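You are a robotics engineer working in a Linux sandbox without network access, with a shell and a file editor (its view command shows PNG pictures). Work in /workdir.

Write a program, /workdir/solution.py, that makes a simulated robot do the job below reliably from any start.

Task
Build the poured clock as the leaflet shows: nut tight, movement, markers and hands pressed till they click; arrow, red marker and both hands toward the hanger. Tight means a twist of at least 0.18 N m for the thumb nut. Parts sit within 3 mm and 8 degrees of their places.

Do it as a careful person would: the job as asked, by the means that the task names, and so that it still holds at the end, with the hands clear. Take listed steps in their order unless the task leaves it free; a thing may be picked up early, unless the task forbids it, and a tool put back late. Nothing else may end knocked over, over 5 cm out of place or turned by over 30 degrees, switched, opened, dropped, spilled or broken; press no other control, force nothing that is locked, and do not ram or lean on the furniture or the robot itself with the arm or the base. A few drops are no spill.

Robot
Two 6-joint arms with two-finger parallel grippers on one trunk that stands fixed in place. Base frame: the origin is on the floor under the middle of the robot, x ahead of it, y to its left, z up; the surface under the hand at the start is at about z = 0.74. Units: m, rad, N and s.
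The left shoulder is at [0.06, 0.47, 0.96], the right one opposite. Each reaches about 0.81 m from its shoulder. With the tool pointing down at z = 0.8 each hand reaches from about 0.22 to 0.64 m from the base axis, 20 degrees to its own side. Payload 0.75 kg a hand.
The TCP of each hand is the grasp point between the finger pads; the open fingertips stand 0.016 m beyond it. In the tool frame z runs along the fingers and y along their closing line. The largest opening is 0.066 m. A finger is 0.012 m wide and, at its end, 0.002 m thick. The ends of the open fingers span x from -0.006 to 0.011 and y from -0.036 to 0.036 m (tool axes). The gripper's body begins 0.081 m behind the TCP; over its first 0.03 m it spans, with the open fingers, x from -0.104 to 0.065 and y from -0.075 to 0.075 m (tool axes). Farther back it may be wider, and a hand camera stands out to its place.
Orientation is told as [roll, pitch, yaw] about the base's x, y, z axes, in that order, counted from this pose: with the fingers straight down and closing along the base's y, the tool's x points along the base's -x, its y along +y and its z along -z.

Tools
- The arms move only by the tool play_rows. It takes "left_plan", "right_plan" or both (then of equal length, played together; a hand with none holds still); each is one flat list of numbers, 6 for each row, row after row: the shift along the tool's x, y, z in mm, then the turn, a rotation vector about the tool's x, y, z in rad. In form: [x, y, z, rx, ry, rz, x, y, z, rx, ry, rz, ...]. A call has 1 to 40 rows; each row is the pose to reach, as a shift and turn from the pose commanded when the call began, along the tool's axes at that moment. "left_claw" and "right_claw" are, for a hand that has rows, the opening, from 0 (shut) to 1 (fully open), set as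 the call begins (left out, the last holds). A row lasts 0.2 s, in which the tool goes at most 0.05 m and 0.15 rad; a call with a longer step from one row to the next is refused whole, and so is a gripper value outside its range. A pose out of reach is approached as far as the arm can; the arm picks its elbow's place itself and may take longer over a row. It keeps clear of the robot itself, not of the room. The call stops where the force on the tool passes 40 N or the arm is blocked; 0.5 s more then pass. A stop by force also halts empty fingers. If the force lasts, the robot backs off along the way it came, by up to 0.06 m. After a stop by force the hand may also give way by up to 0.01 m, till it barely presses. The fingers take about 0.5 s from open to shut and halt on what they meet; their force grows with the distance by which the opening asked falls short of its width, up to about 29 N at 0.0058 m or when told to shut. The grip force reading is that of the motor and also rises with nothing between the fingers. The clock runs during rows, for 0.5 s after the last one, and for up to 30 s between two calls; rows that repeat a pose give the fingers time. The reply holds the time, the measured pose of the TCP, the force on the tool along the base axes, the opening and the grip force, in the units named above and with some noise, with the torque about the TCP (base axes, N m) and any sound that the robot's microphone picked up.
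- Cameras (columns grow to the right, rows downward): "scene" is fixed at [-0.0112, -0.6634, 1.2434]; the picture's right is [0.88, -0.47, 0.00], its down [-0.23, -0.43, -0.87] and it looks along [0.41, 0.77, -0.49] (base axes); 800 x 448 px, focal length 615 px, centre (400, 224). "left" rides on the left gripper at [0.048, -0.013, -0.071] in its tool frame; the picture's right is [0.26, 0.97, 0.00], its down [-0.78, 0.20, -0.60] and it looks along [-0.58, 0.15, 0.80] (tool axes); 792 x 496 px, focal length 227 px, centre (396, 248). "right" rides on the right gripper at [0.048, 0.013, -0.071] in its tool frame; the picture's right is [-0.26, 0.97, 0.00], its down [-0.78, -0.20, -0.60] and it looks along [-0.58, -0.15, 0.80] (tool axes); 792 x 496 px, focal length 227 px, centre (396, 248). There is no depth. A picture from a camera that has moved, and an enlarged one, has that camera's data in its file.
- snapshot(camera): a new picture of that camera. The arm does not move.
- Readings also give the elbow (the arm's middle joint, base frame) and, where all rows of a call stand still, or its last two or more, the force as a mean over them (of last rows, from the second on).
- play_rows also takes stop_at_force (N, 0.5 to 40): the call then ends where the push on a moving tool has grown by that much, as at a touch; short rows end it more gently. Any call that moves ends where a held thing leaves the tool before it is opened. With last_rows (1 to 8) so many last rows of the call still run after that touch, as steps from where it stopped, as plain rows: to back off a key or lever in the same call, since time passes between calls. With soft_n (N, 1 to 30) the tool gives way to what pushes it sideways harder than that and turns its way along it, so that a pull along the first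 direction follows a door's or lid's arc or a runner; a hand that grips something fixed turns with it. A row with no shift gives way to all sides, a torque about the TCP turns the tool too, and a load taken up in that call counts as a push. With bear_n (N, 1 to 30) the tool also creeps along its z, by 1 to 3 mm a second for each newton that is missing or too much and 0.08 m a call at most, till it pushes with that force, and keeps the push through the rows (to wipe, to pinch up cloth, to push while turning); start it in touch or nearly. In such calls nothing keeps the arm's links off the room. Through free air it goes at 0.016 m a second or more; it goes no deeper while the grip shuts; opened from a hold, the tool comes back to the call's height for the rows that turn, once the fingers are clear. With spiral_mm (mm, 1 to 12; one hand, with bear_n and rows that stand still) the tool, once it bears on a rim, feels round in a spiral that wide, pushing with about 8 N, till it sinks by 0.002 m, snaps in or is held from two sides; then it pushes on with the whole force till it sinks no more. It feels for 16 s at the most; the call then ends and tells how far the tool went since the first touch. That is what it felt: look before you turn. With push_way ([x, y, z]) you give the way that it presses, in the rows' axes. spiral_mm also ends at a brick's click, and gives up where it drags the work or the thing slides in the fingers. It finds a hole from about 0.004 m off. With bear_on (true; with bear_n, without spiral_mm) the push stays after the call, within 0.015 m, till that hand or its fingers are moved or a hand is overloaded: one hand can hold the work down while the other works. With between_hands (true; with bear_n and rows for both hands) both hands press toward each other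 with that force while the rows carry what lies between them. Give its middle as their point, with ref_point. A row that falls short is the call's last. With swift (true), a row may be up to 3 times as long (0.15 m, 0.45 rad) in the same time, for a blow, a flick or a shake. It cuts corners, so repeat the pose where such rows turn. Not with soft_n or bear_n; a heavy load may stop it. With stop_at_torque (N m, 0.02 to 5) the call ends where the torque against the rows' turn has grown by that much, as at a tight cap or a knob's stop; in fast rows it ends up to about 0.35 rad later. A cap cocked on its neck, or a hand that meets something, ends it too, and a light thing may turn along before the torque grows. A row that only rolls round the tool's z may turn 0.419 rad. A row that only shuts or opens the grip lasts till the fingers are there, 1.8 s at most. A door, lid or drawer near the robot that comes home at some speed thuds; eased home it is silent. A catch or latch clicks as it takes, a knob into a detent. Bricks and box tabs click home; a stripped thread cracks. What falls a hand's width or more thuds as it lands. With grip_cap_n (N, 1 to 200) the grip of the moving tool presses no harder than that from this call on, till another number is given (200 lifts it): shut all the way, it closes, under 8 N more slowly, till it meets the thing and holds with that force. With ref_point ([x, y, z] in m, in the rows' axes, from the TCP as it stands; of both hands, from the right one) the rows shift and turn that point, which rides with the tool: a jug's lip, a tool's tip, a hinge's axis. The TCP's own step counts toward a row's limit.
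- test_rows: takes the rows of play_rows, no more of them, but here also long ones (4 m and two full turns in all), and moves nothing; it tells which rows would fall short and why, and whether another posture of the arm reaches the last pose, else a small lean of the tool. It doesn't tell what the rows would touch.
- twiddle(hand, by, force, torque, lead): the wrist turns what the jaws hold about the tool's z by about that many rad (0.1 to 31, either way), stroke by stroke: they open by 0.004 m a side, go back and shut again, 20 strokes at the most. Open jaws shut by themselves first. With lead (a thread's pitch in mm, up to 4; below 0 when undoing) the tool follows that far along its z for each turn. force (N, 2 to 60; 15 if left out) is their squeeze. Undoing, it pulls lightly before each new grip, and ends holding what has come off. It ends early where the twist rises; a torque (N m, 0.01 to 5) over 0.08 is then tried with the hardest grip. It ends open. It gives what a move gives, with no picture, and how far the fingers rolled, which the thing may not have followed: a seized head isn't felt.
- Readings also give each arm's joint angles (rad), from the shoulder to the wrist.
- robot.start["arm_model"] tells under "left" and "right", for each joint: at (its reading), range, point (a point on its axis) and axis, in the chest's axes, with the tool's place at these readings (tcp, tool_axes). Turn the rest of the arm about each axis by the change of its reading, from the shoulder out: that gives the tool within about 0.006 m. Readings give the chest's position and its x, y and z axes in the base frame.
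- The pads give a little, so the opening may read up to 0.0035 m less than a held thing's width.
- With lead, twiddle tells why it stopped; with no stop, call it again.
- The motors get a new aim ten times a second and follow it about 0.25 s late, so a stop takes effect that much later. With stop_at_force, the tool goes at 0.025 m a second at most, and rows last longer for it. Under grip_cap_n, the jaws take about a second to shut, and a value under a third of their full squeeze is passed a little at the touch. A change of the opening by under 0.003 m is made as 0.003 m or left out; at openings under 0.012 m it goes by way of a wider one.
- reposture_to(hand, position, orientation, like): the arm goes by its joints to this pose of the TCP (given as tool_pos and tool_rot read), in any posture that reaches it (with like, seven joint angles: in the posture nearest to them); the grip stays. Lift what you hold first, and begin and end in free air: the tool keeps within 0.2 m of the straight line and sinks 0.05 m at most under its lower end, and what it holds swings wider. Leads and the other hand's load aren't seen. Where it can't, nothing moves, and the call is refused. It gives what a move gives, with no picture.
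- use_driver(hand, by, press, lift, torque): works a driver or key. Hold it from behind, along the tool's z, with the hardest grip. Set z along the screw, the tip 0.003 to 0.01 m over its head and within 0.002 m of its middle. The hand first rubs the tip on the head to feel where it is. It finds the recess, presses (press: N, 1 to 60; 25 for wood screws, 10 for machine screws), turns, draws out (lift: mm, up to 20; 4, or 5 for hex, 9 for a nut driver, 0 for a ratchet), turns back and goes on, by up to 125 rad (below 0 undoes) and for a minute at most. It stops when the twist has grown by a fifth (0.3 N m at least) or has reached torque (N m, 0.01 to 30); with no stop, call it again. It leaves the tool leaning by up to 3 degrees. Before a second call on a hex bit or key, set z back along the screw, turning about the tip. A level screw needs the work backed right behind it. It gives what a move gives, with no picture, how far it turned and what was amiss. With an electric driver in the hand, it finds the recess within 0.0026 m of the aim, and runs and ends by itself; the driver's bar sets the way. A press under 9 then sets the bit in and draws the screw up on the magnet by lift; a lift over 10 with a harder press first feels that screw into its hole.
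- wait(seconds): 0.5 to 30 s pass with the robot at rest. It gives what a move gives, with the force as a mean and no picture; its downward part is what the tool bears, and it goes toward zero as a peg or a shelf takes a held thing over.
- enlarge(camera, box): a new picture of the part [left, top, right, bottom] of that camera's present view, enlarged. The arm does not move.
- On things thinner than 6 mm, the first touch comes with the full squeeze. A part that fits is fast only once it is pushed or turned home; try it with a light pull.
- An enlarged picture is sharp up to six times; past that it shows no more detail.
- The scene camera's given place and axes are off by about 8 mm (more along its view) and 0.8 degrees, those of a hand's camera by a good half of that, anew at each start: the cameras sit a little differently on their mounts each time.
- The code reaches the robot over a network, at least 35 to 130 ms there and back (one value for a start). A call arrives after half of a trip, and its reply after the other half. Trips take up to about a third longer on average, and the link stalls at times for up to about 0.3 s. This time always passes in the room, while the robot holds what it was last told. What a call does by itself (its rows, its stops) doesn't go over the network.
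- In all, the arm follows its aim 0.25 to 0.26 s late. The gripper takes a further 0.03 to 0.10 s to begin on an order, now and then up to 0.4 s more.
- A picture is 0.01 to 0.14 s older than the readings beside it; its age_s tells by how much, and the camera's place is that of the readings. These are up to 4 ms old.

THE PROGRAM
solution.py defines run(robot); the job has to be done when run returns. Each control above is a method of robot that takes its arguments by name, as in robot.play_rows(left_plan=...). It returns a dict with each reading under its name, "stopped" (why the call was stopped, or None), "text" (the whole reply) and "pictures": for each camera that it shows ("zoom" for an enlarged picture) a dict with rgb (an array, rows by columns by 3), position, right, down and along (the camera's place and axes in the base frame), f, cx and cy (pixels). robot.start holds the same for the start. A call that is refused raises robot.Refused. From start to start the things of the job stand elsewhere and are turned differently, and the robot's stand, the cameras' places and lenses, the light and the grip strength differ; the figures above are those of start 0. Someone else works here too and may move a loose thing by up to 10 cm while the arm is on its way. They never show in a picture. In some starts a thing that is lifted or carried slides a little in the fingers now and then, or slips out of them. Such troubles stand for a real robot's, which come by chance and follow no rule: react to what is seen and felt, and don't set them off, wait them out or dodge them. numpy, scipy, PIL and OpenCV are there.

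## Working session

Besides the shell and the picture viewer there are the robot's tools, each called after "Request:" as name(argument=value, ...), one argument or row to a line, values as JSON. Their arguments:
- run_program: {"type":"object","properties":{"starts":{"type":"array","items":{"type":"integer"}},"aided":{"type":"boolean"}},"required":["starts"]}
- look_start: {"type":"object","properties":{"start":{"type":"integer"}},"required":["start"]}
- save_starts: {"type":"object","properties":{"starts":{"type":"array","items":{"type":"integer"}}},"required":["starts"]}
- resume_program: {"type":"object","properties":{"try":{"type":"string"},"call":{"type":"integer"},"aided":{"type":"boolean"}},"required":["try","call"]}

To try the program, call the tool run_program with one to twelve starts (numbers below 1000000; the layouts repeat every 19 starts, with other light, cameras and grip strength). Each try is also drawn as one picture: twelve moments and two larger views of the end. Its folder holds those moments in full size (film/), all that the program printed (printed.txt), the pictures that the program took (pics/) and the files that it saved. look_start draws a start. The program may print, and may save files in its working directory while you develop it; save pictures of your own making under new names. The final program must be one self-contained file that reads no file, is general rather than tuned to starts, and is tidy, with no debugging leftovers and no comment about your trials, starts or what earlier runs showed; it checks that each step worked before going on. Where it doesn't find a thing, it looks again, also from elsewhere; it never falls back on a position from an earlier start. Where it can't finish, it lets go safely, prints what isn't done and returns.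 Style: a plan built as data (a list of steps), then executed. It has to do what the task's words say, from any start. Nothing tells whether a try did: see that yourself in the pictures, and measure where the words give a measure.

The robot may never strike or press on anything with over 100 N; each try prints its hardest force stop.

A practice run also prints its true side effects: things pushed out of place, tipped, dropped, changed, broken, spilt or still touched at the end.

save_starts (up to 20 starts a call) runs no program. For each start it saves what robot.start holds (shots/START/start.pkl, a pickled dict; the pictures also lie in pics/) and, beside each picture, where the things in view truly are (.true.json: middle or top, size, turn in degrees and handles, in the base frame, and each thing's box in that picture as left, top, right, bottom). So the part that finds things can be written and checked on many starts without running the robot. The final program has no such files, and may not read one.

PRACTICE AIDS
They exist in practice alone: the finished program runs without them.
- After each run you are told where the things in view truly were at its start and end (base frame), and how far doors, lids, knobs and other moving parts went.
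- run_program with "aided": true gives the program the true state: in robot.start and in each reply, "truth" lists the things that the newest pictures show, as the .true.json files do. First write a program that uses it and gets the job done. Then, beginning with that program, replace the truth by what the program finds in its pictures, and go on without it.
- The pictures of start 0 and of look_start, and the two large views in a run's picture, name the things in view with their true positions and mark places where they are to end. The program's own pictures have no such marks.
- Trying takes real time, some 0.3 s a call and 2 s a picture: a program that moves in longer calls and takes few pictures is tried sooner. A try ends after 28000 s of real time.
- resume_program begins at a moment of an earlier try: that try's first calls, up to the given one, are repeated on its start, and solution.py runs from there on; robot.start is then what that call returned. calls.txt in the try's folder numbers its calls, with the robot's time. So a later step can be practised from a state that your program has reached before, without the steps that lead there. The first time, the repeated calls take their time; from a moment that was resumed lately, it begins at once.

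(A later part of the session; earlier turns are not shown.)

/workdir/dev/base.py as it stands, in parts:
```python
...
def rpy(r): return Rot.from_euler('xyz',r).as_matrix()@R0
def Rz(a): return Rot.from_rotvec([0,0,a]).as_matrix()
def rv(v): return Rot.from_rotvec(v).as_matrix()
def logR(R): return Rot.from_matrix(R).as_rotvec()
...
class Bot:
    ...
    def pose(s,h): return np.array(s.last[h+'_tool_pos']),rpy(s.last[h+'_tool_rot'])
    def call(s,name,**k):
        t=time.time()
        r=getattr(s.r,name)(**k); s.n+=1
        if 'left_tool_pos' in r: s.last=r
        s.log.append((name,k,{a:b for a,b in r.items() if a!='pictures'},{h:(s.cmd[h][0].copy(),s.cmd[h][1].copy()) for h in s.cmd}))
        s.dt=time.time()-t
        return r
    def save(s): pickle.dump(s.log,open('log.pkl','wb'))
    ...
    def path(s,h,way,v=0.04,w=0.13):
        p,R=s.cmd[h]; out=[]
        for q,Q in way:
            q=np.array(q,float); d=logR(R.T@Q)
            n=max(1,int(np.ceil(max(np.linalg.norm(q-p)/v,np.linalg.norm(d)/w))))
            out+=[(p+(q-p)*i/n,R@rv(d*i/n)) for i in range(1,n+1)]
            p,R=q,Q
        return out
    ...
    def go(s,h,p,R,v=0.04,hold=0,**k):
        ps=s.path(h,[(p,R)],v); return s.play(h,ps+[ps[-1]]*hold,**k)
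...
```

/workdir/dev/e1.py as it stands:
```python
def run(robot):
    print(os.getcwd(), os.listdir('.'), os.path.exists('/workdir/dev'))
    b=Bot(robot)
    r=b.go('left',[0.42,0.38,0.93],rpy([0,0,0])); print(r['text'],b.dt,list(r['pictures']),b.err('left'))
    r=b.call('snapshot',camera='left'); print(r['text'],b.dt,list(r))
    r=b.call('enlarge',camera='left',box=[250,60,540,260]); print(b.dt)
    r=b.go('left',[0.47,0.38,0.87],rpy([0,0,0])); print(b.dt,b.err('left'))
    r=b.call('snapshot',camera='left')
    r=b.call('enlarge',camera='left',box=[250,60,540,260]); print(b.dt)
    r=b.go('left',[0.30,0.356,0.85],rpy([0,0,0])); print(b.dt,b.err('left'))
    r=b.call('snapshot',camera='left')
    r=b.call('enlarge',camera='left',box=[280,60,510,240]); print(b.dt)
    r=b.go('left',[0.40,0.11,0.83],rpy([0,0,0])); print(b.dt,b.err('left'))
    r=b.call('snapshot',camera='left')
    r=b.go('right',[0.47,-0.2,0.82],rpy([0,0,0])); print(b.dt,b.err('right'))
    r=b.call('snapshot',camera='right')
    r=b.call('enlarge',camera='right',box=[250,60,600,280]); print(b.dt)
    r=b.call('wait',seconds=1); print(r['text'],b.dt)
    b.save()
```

Request:
run_program(
  starts=[0],
  aided=true,
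)

```text
start 0: the program ran to its end; ended at 11 s after 15 calls; force stops 0; side effects: none; picture: runs/003_start0/film.png
truly, at the start (base frame, m): clock case middle [0.391, 0.11, 0.753], turned -78.0 degrees; poured dial middle [0.447, 0.381, 0.792], turned -81.0 degrees; rubber washer middle [0.442, -0.126, 0.754], turned 89.0 degrees; clock movement middle [0.291, 0.356, 0.771], turned -81.0 degrees; thumb nut middle [0.496, -0.149, 0.748], turned -31.0 degrees; twelve marker middle [0.285, -0.224, 0.75], turned 89.0 degrees; hour marker middle [0.334, -0.277, 0.75], turned 89.0 degrees; hour marker middle [0.287, -0.12, 0.75], turned 89.0 degrees; quarter marker middle [0.336, -0.173, 0.75], turned 89.0 degrees; hour marker middle [0.385, -0.226, 0.75], turned 89.0 degrees; hour marker middle [0.284, -0.276, 0.75], turned 89.0 degrees; quarter marker middle [0.387, -0.122, 0.75], turned 89.0 degrees; hour marker middle [0.286, -0.172, 0.75], turned 89.0 degrees; hour marker middle [0.335, -0.225, 0.75], turned 89.0 degrees; quarter marker middle [0.384, -0.278, 0.75], turned 89.0 degrees; hour marker middle [0.337, -0.121, 0.75], turned 89.0 degrees
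truly, at the end (base frame, m): clock case middle [0.391, 0.11, 0.753], turned -78.0 degrees; poured dial middle [0.447, 0.381, 0.792], turned -81.0 degrees; rubber washer middle [0.442, -0.126, 0.754], turned 89.0 degrees; clock movement middle [0.291, 0.356, 0.771], turned -81.0 degrees; thumb nut middle [0.496, -0.149, 0.748], turned -31.0 degrees; twelve marker middle [0.285, -0.224, 0.75], turned 89.0 degrees; hour marker middle [0.334, -0.277, 0.75], turned 89.0 degrees; quarter marker middle [0.336, -0.173, 0.75], turned 89.0 degrees; hour marker middle [0.385, -0.226, 0.75], turned 89.0 degrees; hour marker middle [0.284, -0.276, 0.75], turned 89.0 degrees; quarter marker middle [0.387, -0.122, 0.75], turned 89.0 degrees; hour marker middle [0.335, -0.225, 0.75], turned 89.0 degrees; quarter marker middle [0.384, -0.278, 0.75], turned 89.0 degrees; hour marker middle [0.386, -0.174, 0.75], turned 89.0 degrees; hour hand middle [0.47, -0.201, 0.748], turned -91.0 degrees; minute hand middle [0.48, -0.266, 0.749], turned -91.0 degrees
/workdir/runs/003_start0 ['.link', 'solution.py', 'printed.txt', 'pics'] True
clock: 2.2
left_tool_pos: [0.4185, 0.3762, 0.9301]
left_tool_rot: [-0.012, 0.005, 0.005]
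left_force: [5.4, -1.6, 0.8]
left_ft_torque: [0.06, 0.06, 0.07]
left_width: 0.0661
left_gripper_force: 0.1
left_joint angles: [0.25, 0.124, 0.0, 1.861, 0.014, 1.161, 0.246]
left_elbow: [0.153, 0.446, 1.2501]
right_tool_pos: [0.306, -0.1791, 1.0774]
right_tool_rot: [-0.016, 0.009, 0.002]
right_force: [0.0, -1.1, 0.0]
right_ft_torque: [0.09, -0.07, 0.04]
right_width: 0.0661
right_gripper_force: 0.1
right_joint angles: [0.871, 0.087, 0.0, 1.405, -0.003, 1.669, 0.867]
right_elbow: [0.1149, -0.4051, 1.2539]
left joints allow a turn about the tool's z of: [3.142, -2.793]
chest position: [-0.0, 0.0002, 0.96]
chest axes: [[1.0, 0.0, 0.0], [0.0, 1.0, 0.0], [0.0, 0.0, 1.0]] 2.7156360149383545 [] (array([-1.5, -3.8,  0.1]), array([-0.6883,  0.2848,  0.2882]))
taken 1.6510424613952637 ['stopped', 'text', 'taken', 'truth', 'pictures']
1.395266056060791
1.2790663242340088 (array([-4.2, -3.3, -3.4]), array([-0.5729,  0.9167,  0.0046]))
1.3221733570098877
2.244636058807373 (array([ 3.1, -0.2, -1.1]), array([-0.6297,  0.2877, -0.2276]))
1.0744001865386963
2.881239175796509 (array([-1.4,  4.6, -0.5]), array([-0.1715,  0.4012, -0.114 ]))
2.723677158355713 (array([-6. ,  5.5,  2.4]), array([-0.1725,  0.5728,  0.1154]))
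1.230705976486206
clock: 10.8
left_tool_pos: [0.3999, 0.1131, 0.83]
left_tool_rot: [-0.003, 0.005, -0.001]
left_force: [-5.7, 5.9, 0.5]
left_mean force: [-5.92, 6.62, 0.83]
left_ft_torque: [-0.11, -0.04, -0.1]
left_width: 0.0661
left_gripper_force: 0.0
left_joint angles: [0.808, 0.635, 0.0, 1.407, 0.009, 1.101, 0.801]
left_elbow: [0.2161, 0.3071, 1.1662]
right_tool_pos: [0.4647, -0.1939, 0.8221]
right_tool_rot: [-0.002, 0.009, 0.002]
right_force: [-7.4, -4.4, 1.4]
right_mean force: [-6.86, -4.07, 1.49]
right_ft_torque: [-0.09, 0.07, -0.06]
right_width: 0.0661
right_gripper_force: 0.1
right_joint angles: [0.597, 0.644, 0.0, 1.421, 0.005, 1.086, 0.592]
right_elbow: [0.248, -0.3419, 1.164]
chest position: [-0.0, 0.0002, 0.96]
chest axes: [[1.0, 0.0, 0.0], [0.0, 1.0, 0.0], [0.0, 0.0, 1.0]] 1.692575454711914
```

```bash
cd /workdir; d=$(ls -d runs/* | tail -1); echo $d; cat $d/printed.txt; ls $d $d/pics
```

```text
runs/003_start0
/workdir/runs/003_start0 ['.link', 'solution.py', 'printed.txt', 'pics'] True
clock: 2.2
left_tool_pos: [0.4185, 0.3762, 0.9301]
left_tool_rot: [-0.012, 0.005, 0.005]
left_force: [5.4, -1.6, 0.8]
left_ft_torque: [0.06, 0.06, 0.07]
left_width: 0.0661
left_gripper_force: 0.1
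left_joint angles: [0.25, 0.124, 0.0, 1.861, 0.014, 1.161, 0.246]
left_elbow: [0.153, 0.446, 1.2501]
right_tool_pos: [0.306, -0.1791, 1.0774]
right_tool_rot: [-0.016, 0.009, 0.002]
right_force: [0.0, -1.1, 0.0]
right_ft_torque: [0.09, -0.07, 0.04]
right_width: 0.0661
right_gripper_force: 0.1
right_joint angles: [0.871, 0.087, 0.0, 1.405, -0.003, 1.669, 0.867]
right_elbow: [0.1149, -0.4051, 1.2539]
left joints allow a turn about the tool's z of: [3.142, -2.793]
chest position: [-0.0, 0.0002, 0.96]
chest axes: [[1.0, 0.0, 0.0], [0.0, 1.0, 0.0], [0.0, 0.0, 1.0]] 2.7156360149383545 [] (array([-1.5, -3.8,  0.1]), array([-0.6883,  0.2848,  0.2882]))
taken 1.6510424613952637 ['stopped', 'text', 'taken', 'truth', 'pictures']
1.395266056060791
1.2790663242340088 (array([-4.2, -3.3, -3.4]), array([-0.5729,  0.9167,  0.0046]))
1.3221733570098877
2.244636058807373 (array([ 3.1, -0.2, -1.1]), array([-0.6297,  0.2877, -0.2276]))
1.0744001865386963
2.881239175796509 (array([-1.4,  4.6, -0.5]), array([-0.1715,  0.4012, -0.114 ]))
2.723677158355713 (array([-6. ,  5.5,  2.4]), array([-0.1725,  0.5728,  0.1154]))
1.230705976486206
clock: 10.8
left_tool_pos: [0.3999, 0.1131, 0.83]
left_tool_rot: [-0.003, 0.005, -0.001]
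left_force: [-5.7, 5.9, 0.5]
left_mean force: [-5.92, 6.62, 0.83]
left_ft_torque: [-0.11, -0.04, -0.1]
left_width: 0.0661
left_gripper_force: 0.0
left_joint angles: [0.808, 0.635, 0.0, 1.407, 0.009, 1.101, 0.801]
left_elbow: [0.2161, 0.3071, 1.1662]
right_tool_pos: [0.4647, -0.1939, 0.8221]
right_tool_rot: [-0.002, 0.009, 0.002]
right_force: [-7.4, -4.4, 1.4]
right_mean force: [-6.86, -4.07, 1.49]
right_ft_torque: [-0.09, 0.07, -0.06]
right_width: 0.0661
right_gripper_force: 0.1
right_joint angles: [0.597, 0.644, 0.0, 1.421, 0.005, 1.086, 0.592]
right_elbow: [0.248, -0.3419, 1.164]
chest position: [-0.0, 0.0002, 0.96]
chest axes: [[1.0, 0.0, 0.0], [0.0, 1.0, 0.0], [0.0, 0.0, 1.0]] 1.692575454711914
runs/003_start0:
calls.txt
film
film.png
log.pkl
pics
printed.txt
solution.py

runs/003_start0/pics:
000_left.json
000_left.png
000_right.json
000_right.png
000_scene.json
000_scene.png
002_left.json
002_left.png
003_zoom.json
003_zoom.png
005_left.json
005_left.png
006_zoom.json
006_zoom.png
008_left.json
008_left.png
009_zoom.json
009_zoom.png
012_left.json
012_left.png
014_right.json
014_right.png
015_zoom.json
015_zoom.png
```

```bash
cd /workdir; cat > mont.py <<'EOF'
import sys
from PIL import Image, ImageDraw
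# mont.py out cols scale files...
out,cols,sc=sys.argv[1],int(sys.argv[2]),float(sys.argv[3]); fs=sys.argv[4:]
ims=[Image.open(f).convert('RGB') for f in fs]
w=int(max(i.width for i in ims)*sc); h=int(max(i.height for i in ims)*sc)
W=Image.new('RGB',(cols*w,((len(ims)+cols-1)//cols)*h))
for k,(i,f) in enumerate(zip(ims,fs)):
    i=i.resize((int(i.width*sc),int(i.height*sc)),Image.LANCZOS); d=ImageDraw.Draw(i); d.text((3,3),f.split('/')[-1],fill=(255,0,255))
    W.paste(i,((k%cols)*w,(k//cols)*h))
W.save(out)
EOF
cd runs/003_start0/pics; python3 /workdir/mont.py /workdir/pics/m.png 2 1 002_left.png 003_zoom.png 005_left.png 006_zoom.png 008_left.png 009_zoom.png; python3 /workdir/mont.py /workdir/pics/m2.png 2 1 012_left.png 014_right.png 015_zoom.png
```

```text
(no output)
```

View /workdir/pics/m.png

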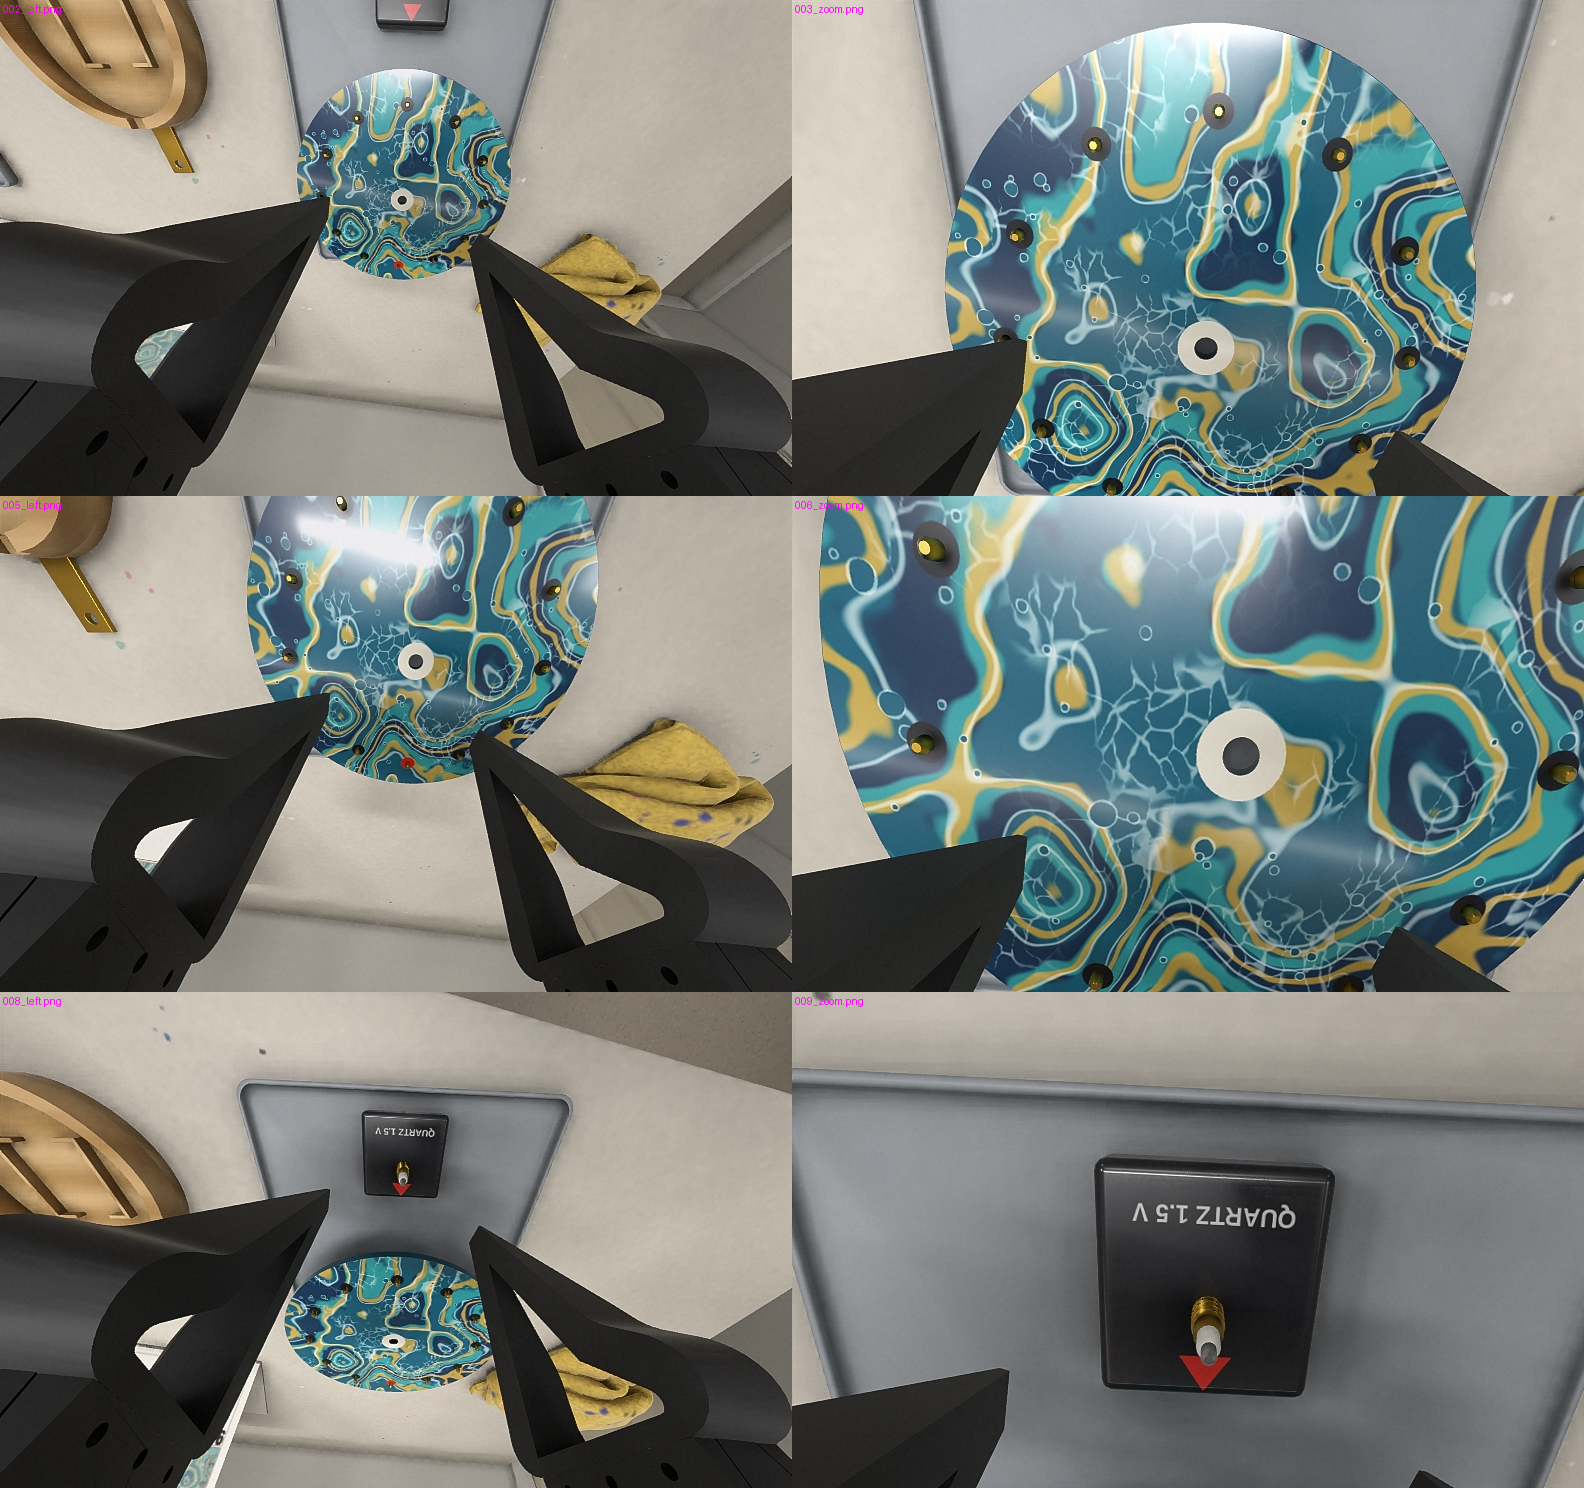

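View /workdir/pics/m2.png

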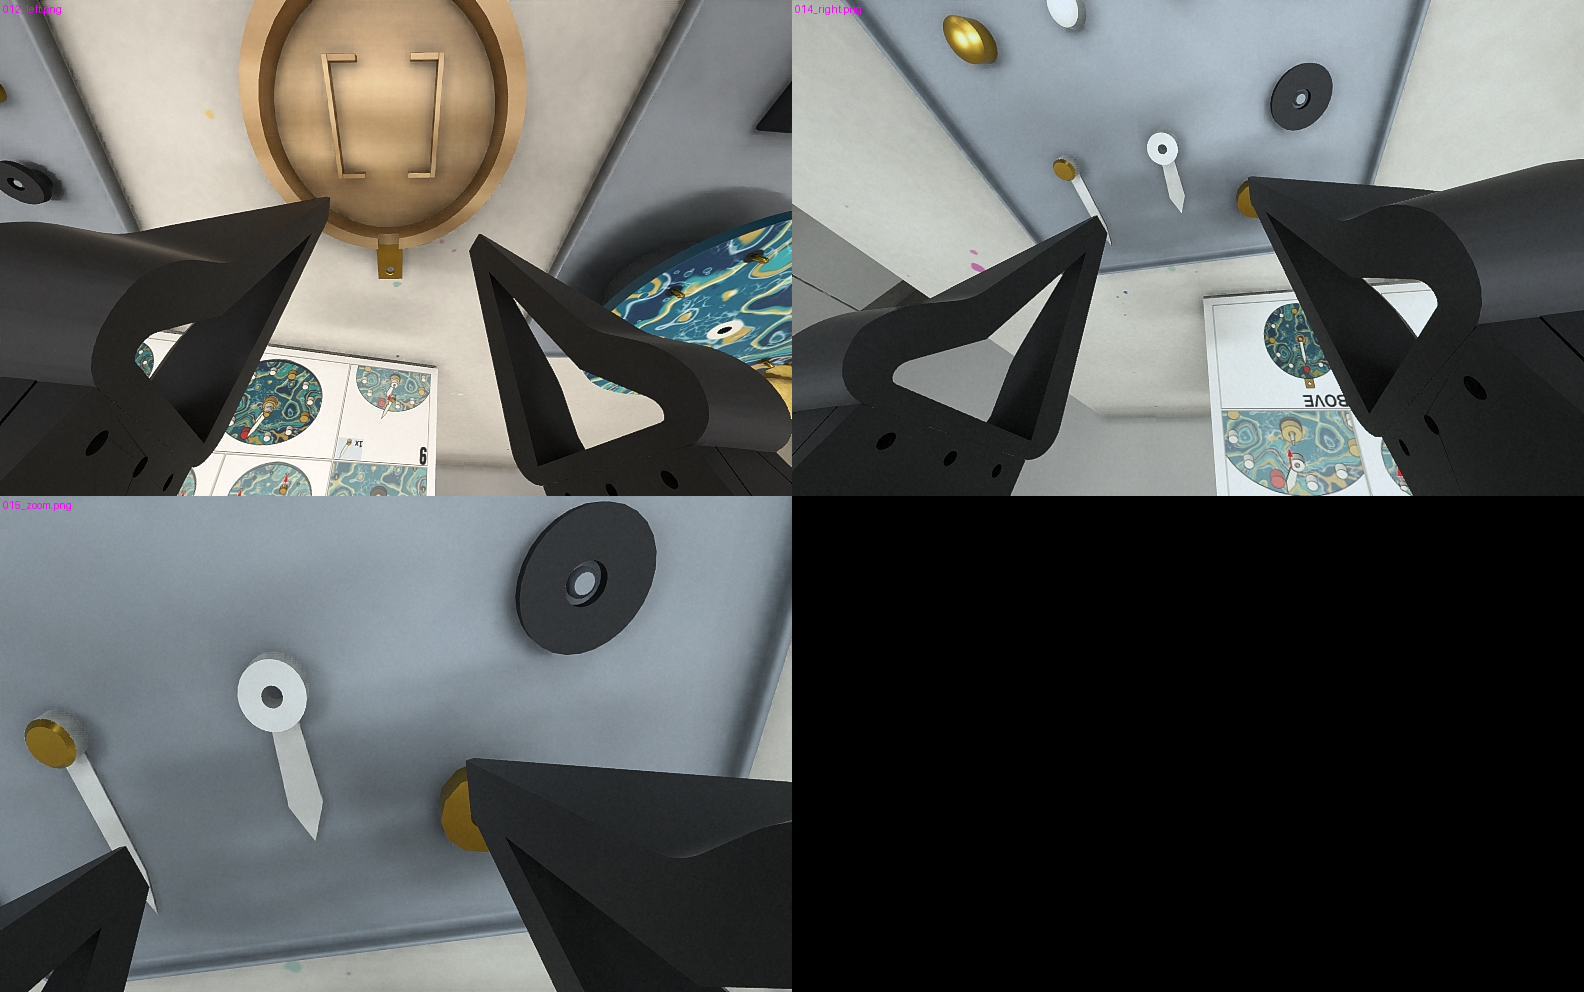

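```bash
cd /workdir; cat >> dev/base.py <<'EOF'
JI=[0,1,3,4,5,6]
class Kin:
    def __init__(s,m,chest=(0,0,0.96)):
        s.at=np.array(m['at'])[JI]; s.pt=np.array(m['point'])[JI]+chest; ax=np.array(m['axis'])[JI]; s.ax=ax/np.linalg.norm(ax,axis=1)[:,None]
        s.rng=np.array(m['range'])[JI]; s.tcp=np.array(m['tcp'])+chest; s.R=Rot.from_matrix(np.array(m['tool_axes']).T).as_matrix()
    def fk(s,q,jac=False):
        R=np.eye(3); t=np.zeros(3); A=[];P=[]
        for a,p,d in zip(s.ax,s.pt,q-s.at):
            A.append(R@a);P.append(R@p+t)
            Q=rv(a*d); t=t+R@(p-Q@p); R=R@Q
        p=R@s.tcp+t
        if jac:
            A=np.array(A);P=np.array(P); return p,R@s.R,np.vstack([np.cross(A,p-P).T,A.T])
        return p,R@s.R
    def ik(s,p,R,q):
        q=q.copy()
        for i in range(50):
            a,B,J=s.fk(q,True); e=np.r_[p-a,logR(R@B.T)]
            if np.abs(e).max()<1e-7: break
            d=np.linalg.solve(J.T@J+1e-6*np.eye(6),J.T@e); q+=d*min(1,0.4/np.abs(d).max())
        return q
EOF
cat > dev/e2.py <<'EOF'
def run(robot):
    b=Bot(robot); K=Kin(robot.start['arm_model']['left'])
    def snap(): b.call('snapshot',camera='left')
    def q(): return np.array(b.last['left_joint angles'])[JI]
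    c=np.array([0.447,0.381,0.9])
    b.go('left',c+[0.03,0,0.0],rpy([0,0,0])); snap()
    b.call('enlarge',camera='left',box=[230,20,570,290])
    # hysteresis of each joint
    q0=K.ik(*b.cmd['left'],q())
    for j in range(6):
        for d in (0.04,0.0,-0.04,0.0):
            qq=q0.copy(); qq[j]+=d
            b.go('left',*K.fk(qq),v=0.01)
            print(j,d,(K.ik(*b.pose('left'),q())-qq)*1000,b.last['left_force'])
            if d==0: snap()
    for t in range(3):
        b.call('wait',seconds=2); print('wait',(K.ik(*b.pose('left'),q())-qq)*1000)
    for dp,r in [((0,0,-0.04),(0,0,0)),((0,0,0.05),(0,0,0)),((0,0,0),(0,0,0.8)),((0,0,0),(0,0,1.6)),((0,0,0),(0,0,2.4)),((0,0,0),(0,0,-0.8)),((0,0,0),(0,0,-1.6)),((0,0,0),(0,0,-2.4)),
        ((0,0,0),(0.5,0,0)),((0,0,0),(-0.5,0,0)),((0,0,0),(0,0.5,0)),((-0.05,0,0),(0,-0.5,0)),((-0.12,0,0),(0,0,0)),((0,-0.15,0.03),(0,0,0.6)),((-0.05,-0.25,0.05),(0,0,1.2))]:
        if r[2]==-0.8: b.go('left',c+dp,rpy([0,0,0.8]))
        b.go('left',c+dp,rpy(r)); snap()
    b.go('left',[0.33,0.22,0.9],rpy([0,0,0.9]))
    b.go('left',[0.33,0.22,0.80],rpy([0,-1.0,0.9])); snap()
    b.save()
EOF
cat dev/base.py dev/e2.py > solution.py
```

```text
(no output)
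```

Request:
run_program(
  starts=[0],
  aided=true,
)

```text
start 0: the program ran to its end; ended at 69 s after 76 calls; force stops 0; side effects: none; picture: runs/004_start0/film.png
truly, at the start (base frame, m): clock case middle [0.391, 0.11, 0.753], turned -78.0 degrees; poured dial middle [0.447, 0.381, 0.792], turned -81.0 degrees; rubber washer middle [0.442, -0.126, 0.754], turned 89.0 degrees; clock movement middle [0.291, 0.356, 0.771], turned -81.0 degrees; thumb nut middle [0.496, -0.149, 0.748], turned -31.0 degrees; twelve marker middle [0.285, -0.224, 0.75], turned 89.0 degrees; hour marker middle [0.334, -0.277, 0.75], turned 89.0 degrees; hour marker middle [0.287, -0.12, 0.75], turned 89.0 degrees; quarter marker middle [0.336, -0.173, 0.75], turned 89.0 degrees; hour marker middle [0.385, -0.226, 0.75], turned 89.0 degrees; hour marker middle [0.284, -0.276, 0.75], turned 89.0 degrees; quarter marker middle [0.387, -0.122, 0.75], turned 89.0 degrees; hour marker middle [0.286, -0.172, 0.75], turned 89.0 degrees; hour marker middle [0.335, -0.225, 0.75], turned 89.0 degrees; quarter marker middle [0.384, -0.278, 0.75], turned 89.0 degrees; hour marker middle [0.337, -0.121, 0.75], turned 89.0 degrees
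truly, at the end (base frame, m): clock case middle [0.391, 0.11, 0.753], turned -78.0 degrees; poured dial middle [0.447, 0.381, 0.792], turned -81.0 degrees; rubber washer middle [0.442, -0.126, 0.754], turned 89.0 degrees; clock movement middle [0.291, 0.356, 0.771], turned -81.0 degrees; thumb nut middle [0.496, -0.149, 0.748], turned -31.0 degrees; twelve marker middle [0.285, -0.224, 0.75], turned 89.0 degrees; hour marker middle [0.334, -0.277, 0.75], turned 89.0 degrees; hour marker middle [0.287, -0.12, 0.75], turned 89.0 degrees; quarter marker middle [0.336, -0.173, 0.75], turned 89.0 degrees; hour marker middle [0.385, -0.226, 0.75], turned 89.0 degrees; hour marker middle [0.284, -0.276, 0.75], turned 89.0 degrees; quarter marker middle [0.387, -0.122, 0.75], turned 89.0 degrees; hour marker middle [0.286, -0.172, 0.75], turned 89.0 degrees; hour marker middle [0.335, -0.225, 0.75], turned 89.0 degrees; quarter marker middle [0.384, -0.278, 0.75], turned 89.0 degrees; hour marker middle [0.337, -0.121, 0.75], turned 89.0 degrees
0 0.04 [-4.6923 -5.7098 16.7351 17.1929 -5.1713 -1.9037] [-8.4, 3.0, 0.3]
0 0.0 [  7.0237  -3.1543  15.6515  14.1267 -10.1244  -1.9652] [-3.9, 0.7, 0.6]
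0 -0.04 [ 7.0882 -2.3396 10.3683 17.1452 -2.1246 -5.0556] [-6.1, 1.4, -0.5]
0 0.0 [-6.2187  0.3766  4.9905 13.0357  2.3494 -4.6053] [-6.3, 1.6, -0.5]
1 0.04 [-6.3049 -6.1214  4.3197 17.084   1.4951 -8.5451] [-5.1, 0.6, 1.4]
1 0.0 [-5.5446 24.7274  2.7554 15.3807  5.383  -9.9704] [-1.3, 0.9, -5.4]
1 -0.04 [ -5.1643  19.9762   2.0136  18.3566   5.361  -10.6845] [0.6, 0.3, -4.0]
1 0.0 [-5.3326 -7.8054  1.6631 17.1563 -2.2175 -8.4769] [-1.1, 0.4, 2.7]
2 0.04 [ -5.5126  -4.6456  -6.0282  19.7343   2.7296 -10.7626] [2.1, 0.0, 1.8]
2 0.0 [-4.3186 -3.6248 15.3458 17.7998 -2.8075 -9.752 ] [-8.3, 2.3, -0.5]
2 -0.04 [-4.111  -3.5814 14.2537 14.7491  0.9846 -8.2761] [-7.8, 2.4, -0.3]
2 0.0 [-4.1691 -2.9995 -9.4266 18.806   1.6858 -7.9324] [2.4, -0.6, 1.9]
3 0.04 [-3.5642 -2.4333 -6.3634 11.3023  2.8081 -8.529 ] [3.4, -0.4, 2.1]
3 0.0 [-3.3402 -3.3495 -3.8109 17.3684 -0.2198 -8.5396] [-0.1, 0.4, 2.0]
3 -0.04 [-4.2205 -2.7568 -4.7452 22.3542  3.5855 -8.921 ] [0.1, 0.7, 1.8]
3 0.0 [-3.2172 -1.7577 -3.7839 11.7859 -1.7905 -8.1268] [-0.2, 0.5, 1.4]
4 0.04 [-3.5395 -0.1506 -3.2652 15.6052 -1.7624 -9.596 ] [-2.0, 1.1, 1.3]
4 0.0 [-3.6232 -0.5552 -1.2215 18.9508  1.2599 -9.4494] [-1.8, 0.1, 2.1]
4 -0.04 [-3.879   1.4151 -3.8275 17.5232  5.4333 -9.8044] [-1.1, -0.1, 1.7]
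4 0.0 [ -4.3186   1.1996  -2.8565  19.3745  -1.9861 -10.3759] [-2.6, 0.4, 1.3]
5 0.04 [ -3.8368   1.0164  -2.5545  20.8496  -0.8697 -23.479 ] [0.5, 0.3, 2.0]
5 0.0 [-3.4358  1.7626 -3.3956 17.1854 -1.8003  2.4185] [1.5, 0.0, 1.6]
5 -0.04 [-3.3442  1.3835 -2.4582 15.1297 -1.3392  0.3642] [1.4, -0.1, 1.3]
5 0.0 [ -3.1903   2.0105  -3.0622  16.171   -1.8321 -19.9187] [3.5, -1.5, 2.3]
wait [ -3.1789   1.0334  -0.0678  16.1862  -3.8494 -19.9435]
wait [ -3.2657   2.0303  -0.5255  16.6062  -2.4233 -20.184 ]
wait [ -3.3504   1.358    1.2603  16.6147  -3.5507 -19.2893]
```

```bash
cd /workdir; cat > an1.py <<'EOF'
import sys; sys.path.insert(0,'dev')
from base import *
import json
L=pickle.load(open('runs/004_start0/log.pkl','rb')); st=pickle.load(open('shots/0/start.pkl','rb'))
K=Kin(st['arm_model']['left'])
for i,(n,k,r,cmd) in enumerate(L[:44]):
    if 'left_tool_pos' not in r: continue
    q=np.array(r['left_joint angles'])[JI]; qc=K.ik(*cmd['left'],q); p,R=K.fk(q)
    print(i+1,np.round((q-qc)*1000).astype(int),np.round((p-r['left_tool_pos'])*1000,1),np.round(logR(R@rpy(r['left_tool_rot']).T)*1000,1),r['left_tool_pos'],r['left_tool_rot'])
EOF
python3 an1.py; cd runs/004_start0/pics; ls *.png | tr '\n' ' '
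```

```text
1 [  3 -12  22  17  -2   2] [0.2 0.1 0. ] [-1.3 -1.3  0.8] [0.4701, 0.378, 0.8993] [-0.012, 0.012, 0.005]
4 [-4 -5 17 17 -5  0] [-0.1 -0.1 -0.2] [0.5 0.7 0.8] [0.4689, 0.3643, 0.8979] [-0.014, 0.009, -0.03]
5 [  6  -4  17  14 -10  -1] [-0.2  0.6  0.2] [0.3 0.2 1.6] [0.473, 0.3762, 0.8971] [-0.012, 0.005, -0.003]
7 [ 8 -4 12 16 -3 -5] [-0.2 -0.1  0.4] [ 1.  -1.5 -1.6] [0.4764, 0.3922, 0.8982] [-0.014, 0.009, 0.035]
8 [-6  0  7 14  2 -5] [-0.5 -0.1 -0.2] [-0.5  1.  -0.5] [0.475, 0.3817, 0.8985] [-0.01, 0.01, 0.007]
10 [-6 -5  5 17  2 -8] [-0.3  0.  -0.5] [ 0.6  1.9 -0.1] [0.473, 0.3814, 0.8845] [-0.007, 0.042, 0.005]
11 [ -6  24   3  16   4 -10] [0.4 0.1 0.4] [-0.8 -2.1  0.4] [0.4734, 0.3813, 0.8888] [-0.007, 0.035, 0.002]
13 [ -6  21   1  17   5 -10] [0.6 0.6 0. ] [ 1.2 -1.   0.7] [0.4762, 0.38, 0.908] [-0.019, -0.009, 0.002]
14 [ -6  -7   1  19  -2 -10] [ 0.2 -0.   0. ] [-1.5  0.3 -0.4] [0.4772, 0.3801, 0.9029] [-0.017, -0.005, 0.004]
16 [-4 -5 -6 19  2 -8] [ 0.2 -0.4  0.3] [ 0.6 -1.5  0.6] [0.4656, 0.3821, 0.8929] [-0.011, 0.035, 0.003]
17 [-4 -4 15 17 -3 -8] [0.3 0.  0.4] [ 0.6 -1.4  0.8] [0.4726, 0.3805, 0.8974] [-0.014, 0.012, 0.002]
19 [-4 -4 15 16  0 -8] [ 0.  -0.2  0.2] [-1.2 -0.8  0.4] [0.4849, 0.3784, 0.9087] [-0.019, -0.025, 0.002]
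20 [-4 -4 -9 19  0 -8] [ 0.3 -0.1  0.5] [-0.5 -2.6 -0.4] [0.4795, 0.3788, 0.9039] [-0.019, -0.007, 0.004]
22 [ -4  -2  -6  12   2 -10] [ 0.1  0.1 -0.1] [-0.5 -0.4 -1. ] [0.4771, 0.373, 0.903] [-0.047, 0.004, 0.016]
23 [-4 -2 -6 17  2 -8] [0.3 0.4 0.2] [0.7 0.9 0.7] [0.4781, 0.379, 0.9025] [-0.017, -0.004, 0.002]
25 [-4 -2 -4 21  4 -8] [-0.2  0.3 -0.3] [ 1.7  1.2 -0.1] [0.479, 0.3857, 0.9025] [0.015, -0.007, -0.012]
26 [-4 -2 -2 12 -2 -8] [-0.4  0.5 -0.2] [0.2 1.  0.7] [0.4785, 0.3799, 0.9018] [-0.012, -0.005, 0.0]
28 [-4  0 -2 16 -3 -8] [-0.   0.2 -0.2] [-0.2 -0.1  1.9] [0.4703, 0.381, 0.9011] [-0.007, 0.037, 0.0]
29 [-4  0 -2 19  4 -8] [-0.2  0.3  0.2] [0.6 2.1 1.5] [0.4768, 0.3791, 0.9006] [-0.017, 0.003, 0.002]
31 [-4  2 -2 16  5 -8] [-0.4  0.5 -0.6] [1.8 1.3 1. ] [0.4846, 0.3779, 0.9006] [-0.023, -0.033, 0.002]
32 [-4  2 -2 19 -2 -8] [-0.2  0.1 -0.4] [0.8 1.2 1.6] [0.4779, 0.3791, 0.9003] [-0.018, 0.0, 0.002]
34 [ -4   2  -2  21  -2 -22] [ 0.1  0.1 -0.4] [0.1 0.1 1.4] [0.4775, 0.3787, 0.9003] [-0.019, 0.002, 0.029]
35 [-2  2 -2 17 -3  2] [-0.2 -0.4 -0.3] [ 0.4 -0.  -2.2] [0.478, 0.3791, 0.9002] [-0.016, 0.0, 0.013]
37 [-2  2 -2 16 -2  0] [-0.1 -0.6 -0.2] [-0.6  0.2 -1.6] [0.4777, 0.3795, 0.9001] [-0.014, 0.0, -0.03]
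38 [ -2   2  -2  17  -3 -21] [-0.1 -0.5 -0.1] [-0.7 -0.4 -2.2] [0.4779, 0.3792, 0.9] [-0.015, 0.0, -0.01]
40 [ -4   2   0  17  -3 -21] [-0.1  0.3 -0.3] [-0.2  1.6 -0.2] [0.4774, 0.3793, 0.8996] [-0.015, 0.0, -0.01]
41 [ -4   2   1  17  -3 -21] [-0.2  0.4 -0.2] [-0.1  0.6 -0.2] [0.4772, 0.3793, 0.8993] [-0.015, 0.002, -0.01]
42 [ -4   2   1  17  -3 -21] [ 0.1  0.3 -0. ] [-0.1  0.6 -1.2] [0.4769, 0.3794, 0.8991] [-0.015, 0.002, -0.009]
43 [ -3  17 -10  19   4 -19] [-0.4  0.1 -0.4] [1.2 0.7 1.2] [0.448, 0.3787, 0.856] [-0.014, 0.014, -0.007]
000_left.png 000_right.png 000_scene.png 002_left.png 003_zoom.png 006_left.png 010_left.png 013_left.png 016_left.png 020_left.png 023_left.png 026_left.png 030_left.png 033_left.png 036_left.png 040_left.png 043_left.png 049_left.png 051_left.png 054_left.png 056_left.png 058_left.png 062_left.png 065_left.png 067_left.png 070_left.png 072_left.png 074_left.png 077_left.png 079_left.png 081_left.png 083_left.png 087_left.png 
```

```bash
cd /workdir/runs/004_start0/pics; python3 /workdir/mont.py /workdir/pics/m.png 2 1 003_zoom.png 087_left.png 049_left.png 056_left.png; cat 003_zoom.json 002_left.json
```

```text
{"position": [0.4241, 0.3663, 0.972], "right": [-0.2593, 0.9658, -0.0094], "down": [0.7824, 0.2157, 0.5842], "along": [0.5663, 0.1441, -0.8115], "f": 416.6, "cx": 388.7, "cy": 418.8, "age_s": 0.026}{"position": [0.424, 0.3663, 0.9721], "right": [-0.2597, 0.9657, -0.0088], "down": [0.7823, 0.2157, 0.5843], "along": [0.5662, 0.1449, -0.8115], "f": 226.8, "cx": 396.0, "cy": 248.0, "age_s": 0.043}
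```

View /workdir/pics/m.png

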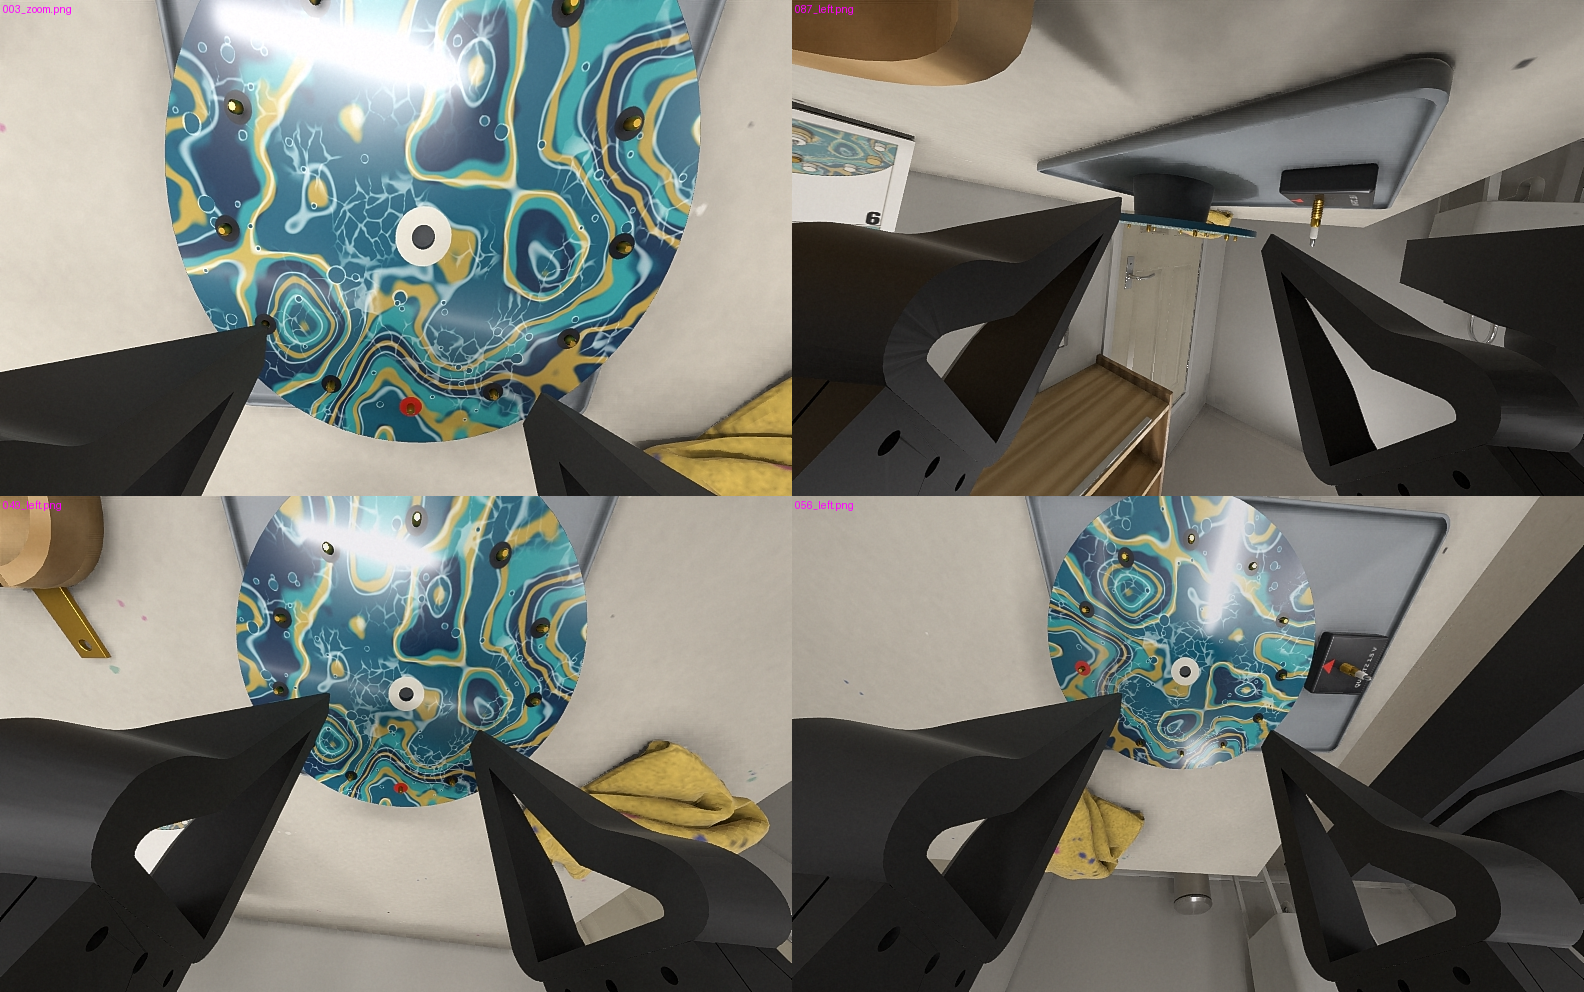

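```bash
cd /workdir; cat > dev/off.py <<'EOF'
import sys; sys.path.insert(0,'/workdir/dev')
from base import *
import json,cv2,glob
from PIL import Image
from scipy.optimize import least_squares
from scipy.ndimage import map_coordinates
def load(f):
    f=f.replace('.png','').replace('.json','')
    j=json.load(open(f+'.json')); p={k:(np.array(v) if isinstance(v,list) else v) for k,v in j.items()}
    p['rgb']=np.array(Image.open(f+'.png').convert('RGB')); return p
def camT(p):
    T=np.eye(4); T[:3,:3]=Rot.from_matrix(np.array([p['right'],p['down'],p['along']]).T).as_matrix(); T[:3,3]=p['position']; return T
def mkT(R,t):
    T=np.eye(4);T[:3,:3]=R;T[:3,3]=t;return T
def inv(T): return mkT(T[:3,:3].T,-T[:3,:3].T@T[:3,3])
def app(T,P): return P@T[:3,:3].T+T[:3,3]
def pix(p,X): return X[...,:2]/X[...,2:]*p['f']+[p['cx']-.5,p['cy']-.5]
def twist(x): return mkT(rv(x[3:]),x[:3])
def rectify(p,T,half=0.11,res=0.00025,z=0):
    n=int(round(2*half/res)); g=(np.arange(n)-(n-1)/2)*res; X,Y=np.meshgrid(g,-g)
    uv=pix(p,app(T,np.stack([X,Y,X*0+z],-1))).astype(np.float32)
    return cv2.remap(p['rgb'],uv[...,0],uv[...,1],cv2.INTER_CUBIC)
EOF
cat > an2.py <<'EOF'
import sys; sys.path.insert(0,'dev')
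from off import *
p=load('runs/003_start0/pics/003_zoom')
D=mkT(Rz(np.radians(-81)),[0.447,0.381,0.793]); T=inv(camT(p))@D
im=p['rgb'].astype(np.float32)
def edges(T,r,w,ang):
    P=np.c_[np.cos(ang),np.sin(ang),0*ang]; u=pix(p,app(T,P*r)); t=pix(p,app(T,P@Rz(0.001).T*r))-u; n=np.c_[t[:,1],-t[:,0]]; n/=np.linalg.norm(n,axis=1)[:,None]
    s=np.arange(-w,w+.1,.5); uv=u[:,None]+s[None,:,None]*n[:,None]
    v=cv2.remap(im,uv[...,0].astype(np.float32),uv[...,1].astype(np.float32),cv2.INTER_LINEAR)
    g=np.linalg.norm(v[:,2:]-v[:,:-2],axis=2); k=g[:,1:-1].argmax(1)+1; i=np.arange(len(k))
    a,b,c=g[i,k-1],g[i,k],g[i,k+1]; d=s[k+1]+0.25*(a-c)/(a-2*b+c-1e-9)
    ok=(u[:,0]>w)&(u[:,0]<790-w)&(u[:,1]>w)&(u[:,1]<495-w)
    return P[ok]*r,(u+d[:,None]*n)[ok],n[ok]
# coarse
c=pix(p,app(T,np.zeros(3))); print(c)
obj=np.array([[0,0,0]]+[[0.08*np.sin(k*np.pi/6),0.08*np.cos(k*np.pi/6),0] for k in (3,4,5,6,7,8,9,10,2,1)],float)
print(pix(p,app(T,obj)))
pts=np.array([[414,348],[214,340],[227,238],[304,144],[427,111],[545,155],[613,252],[615,358],[568,444],[251,428],[320,486]],float)
K=np.array([[p['f'],0,p['cx']-.5],[0,p['f'],p['cy']-.5],[0,0,1]])
ok,r,t=cv2.solvePnP(obj,pts,K,None); T=mkT(rv(r.ravel()),t.ravel()); print(pix(p,app(T,obj))-pts)
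W=D@inv(T); print(W[:3,3]-p['position'],np.degrees(logR(W[:3,:3]@camT(p)[:3,:3].T)))
Image.fromarray(rectify(p,T)).save('pics/m.png')
EOF
python3 an2.py
```

```text
[393.3703 305.4101]
[[393.3703 305.4101]
 [180.5    282.751 ]
 [198.5648 166.922 ]
 [285.8703  71.5322]
 [420.2768  45.1444]
 [542.5743 104.3622]
 [603.7775 214.6168]
 [597.7634 327.1668]
 [544.3141 412.7167]
 [218.3001 380.955 ]
 [289.4921 445.383 ]]
[[-0.1271  1.0688]
 [-0.394   0.0691]
 [ 0.0863 -3.0102]
 [-0.4395  0.9962]
 [-0.5983  0.7814]
 [ 0.6041  0.203 ]
 [-0.1436 -0.2418]
 [ 0.2599  0.1189]
 [-0.0101 -0.8049]
 [ 0.2859  0.5802]
 [ 0.7231  0.1553]]
[-0.0074  0.0009  0.0032] [-1.8995  2.3944 -4.1092]
```

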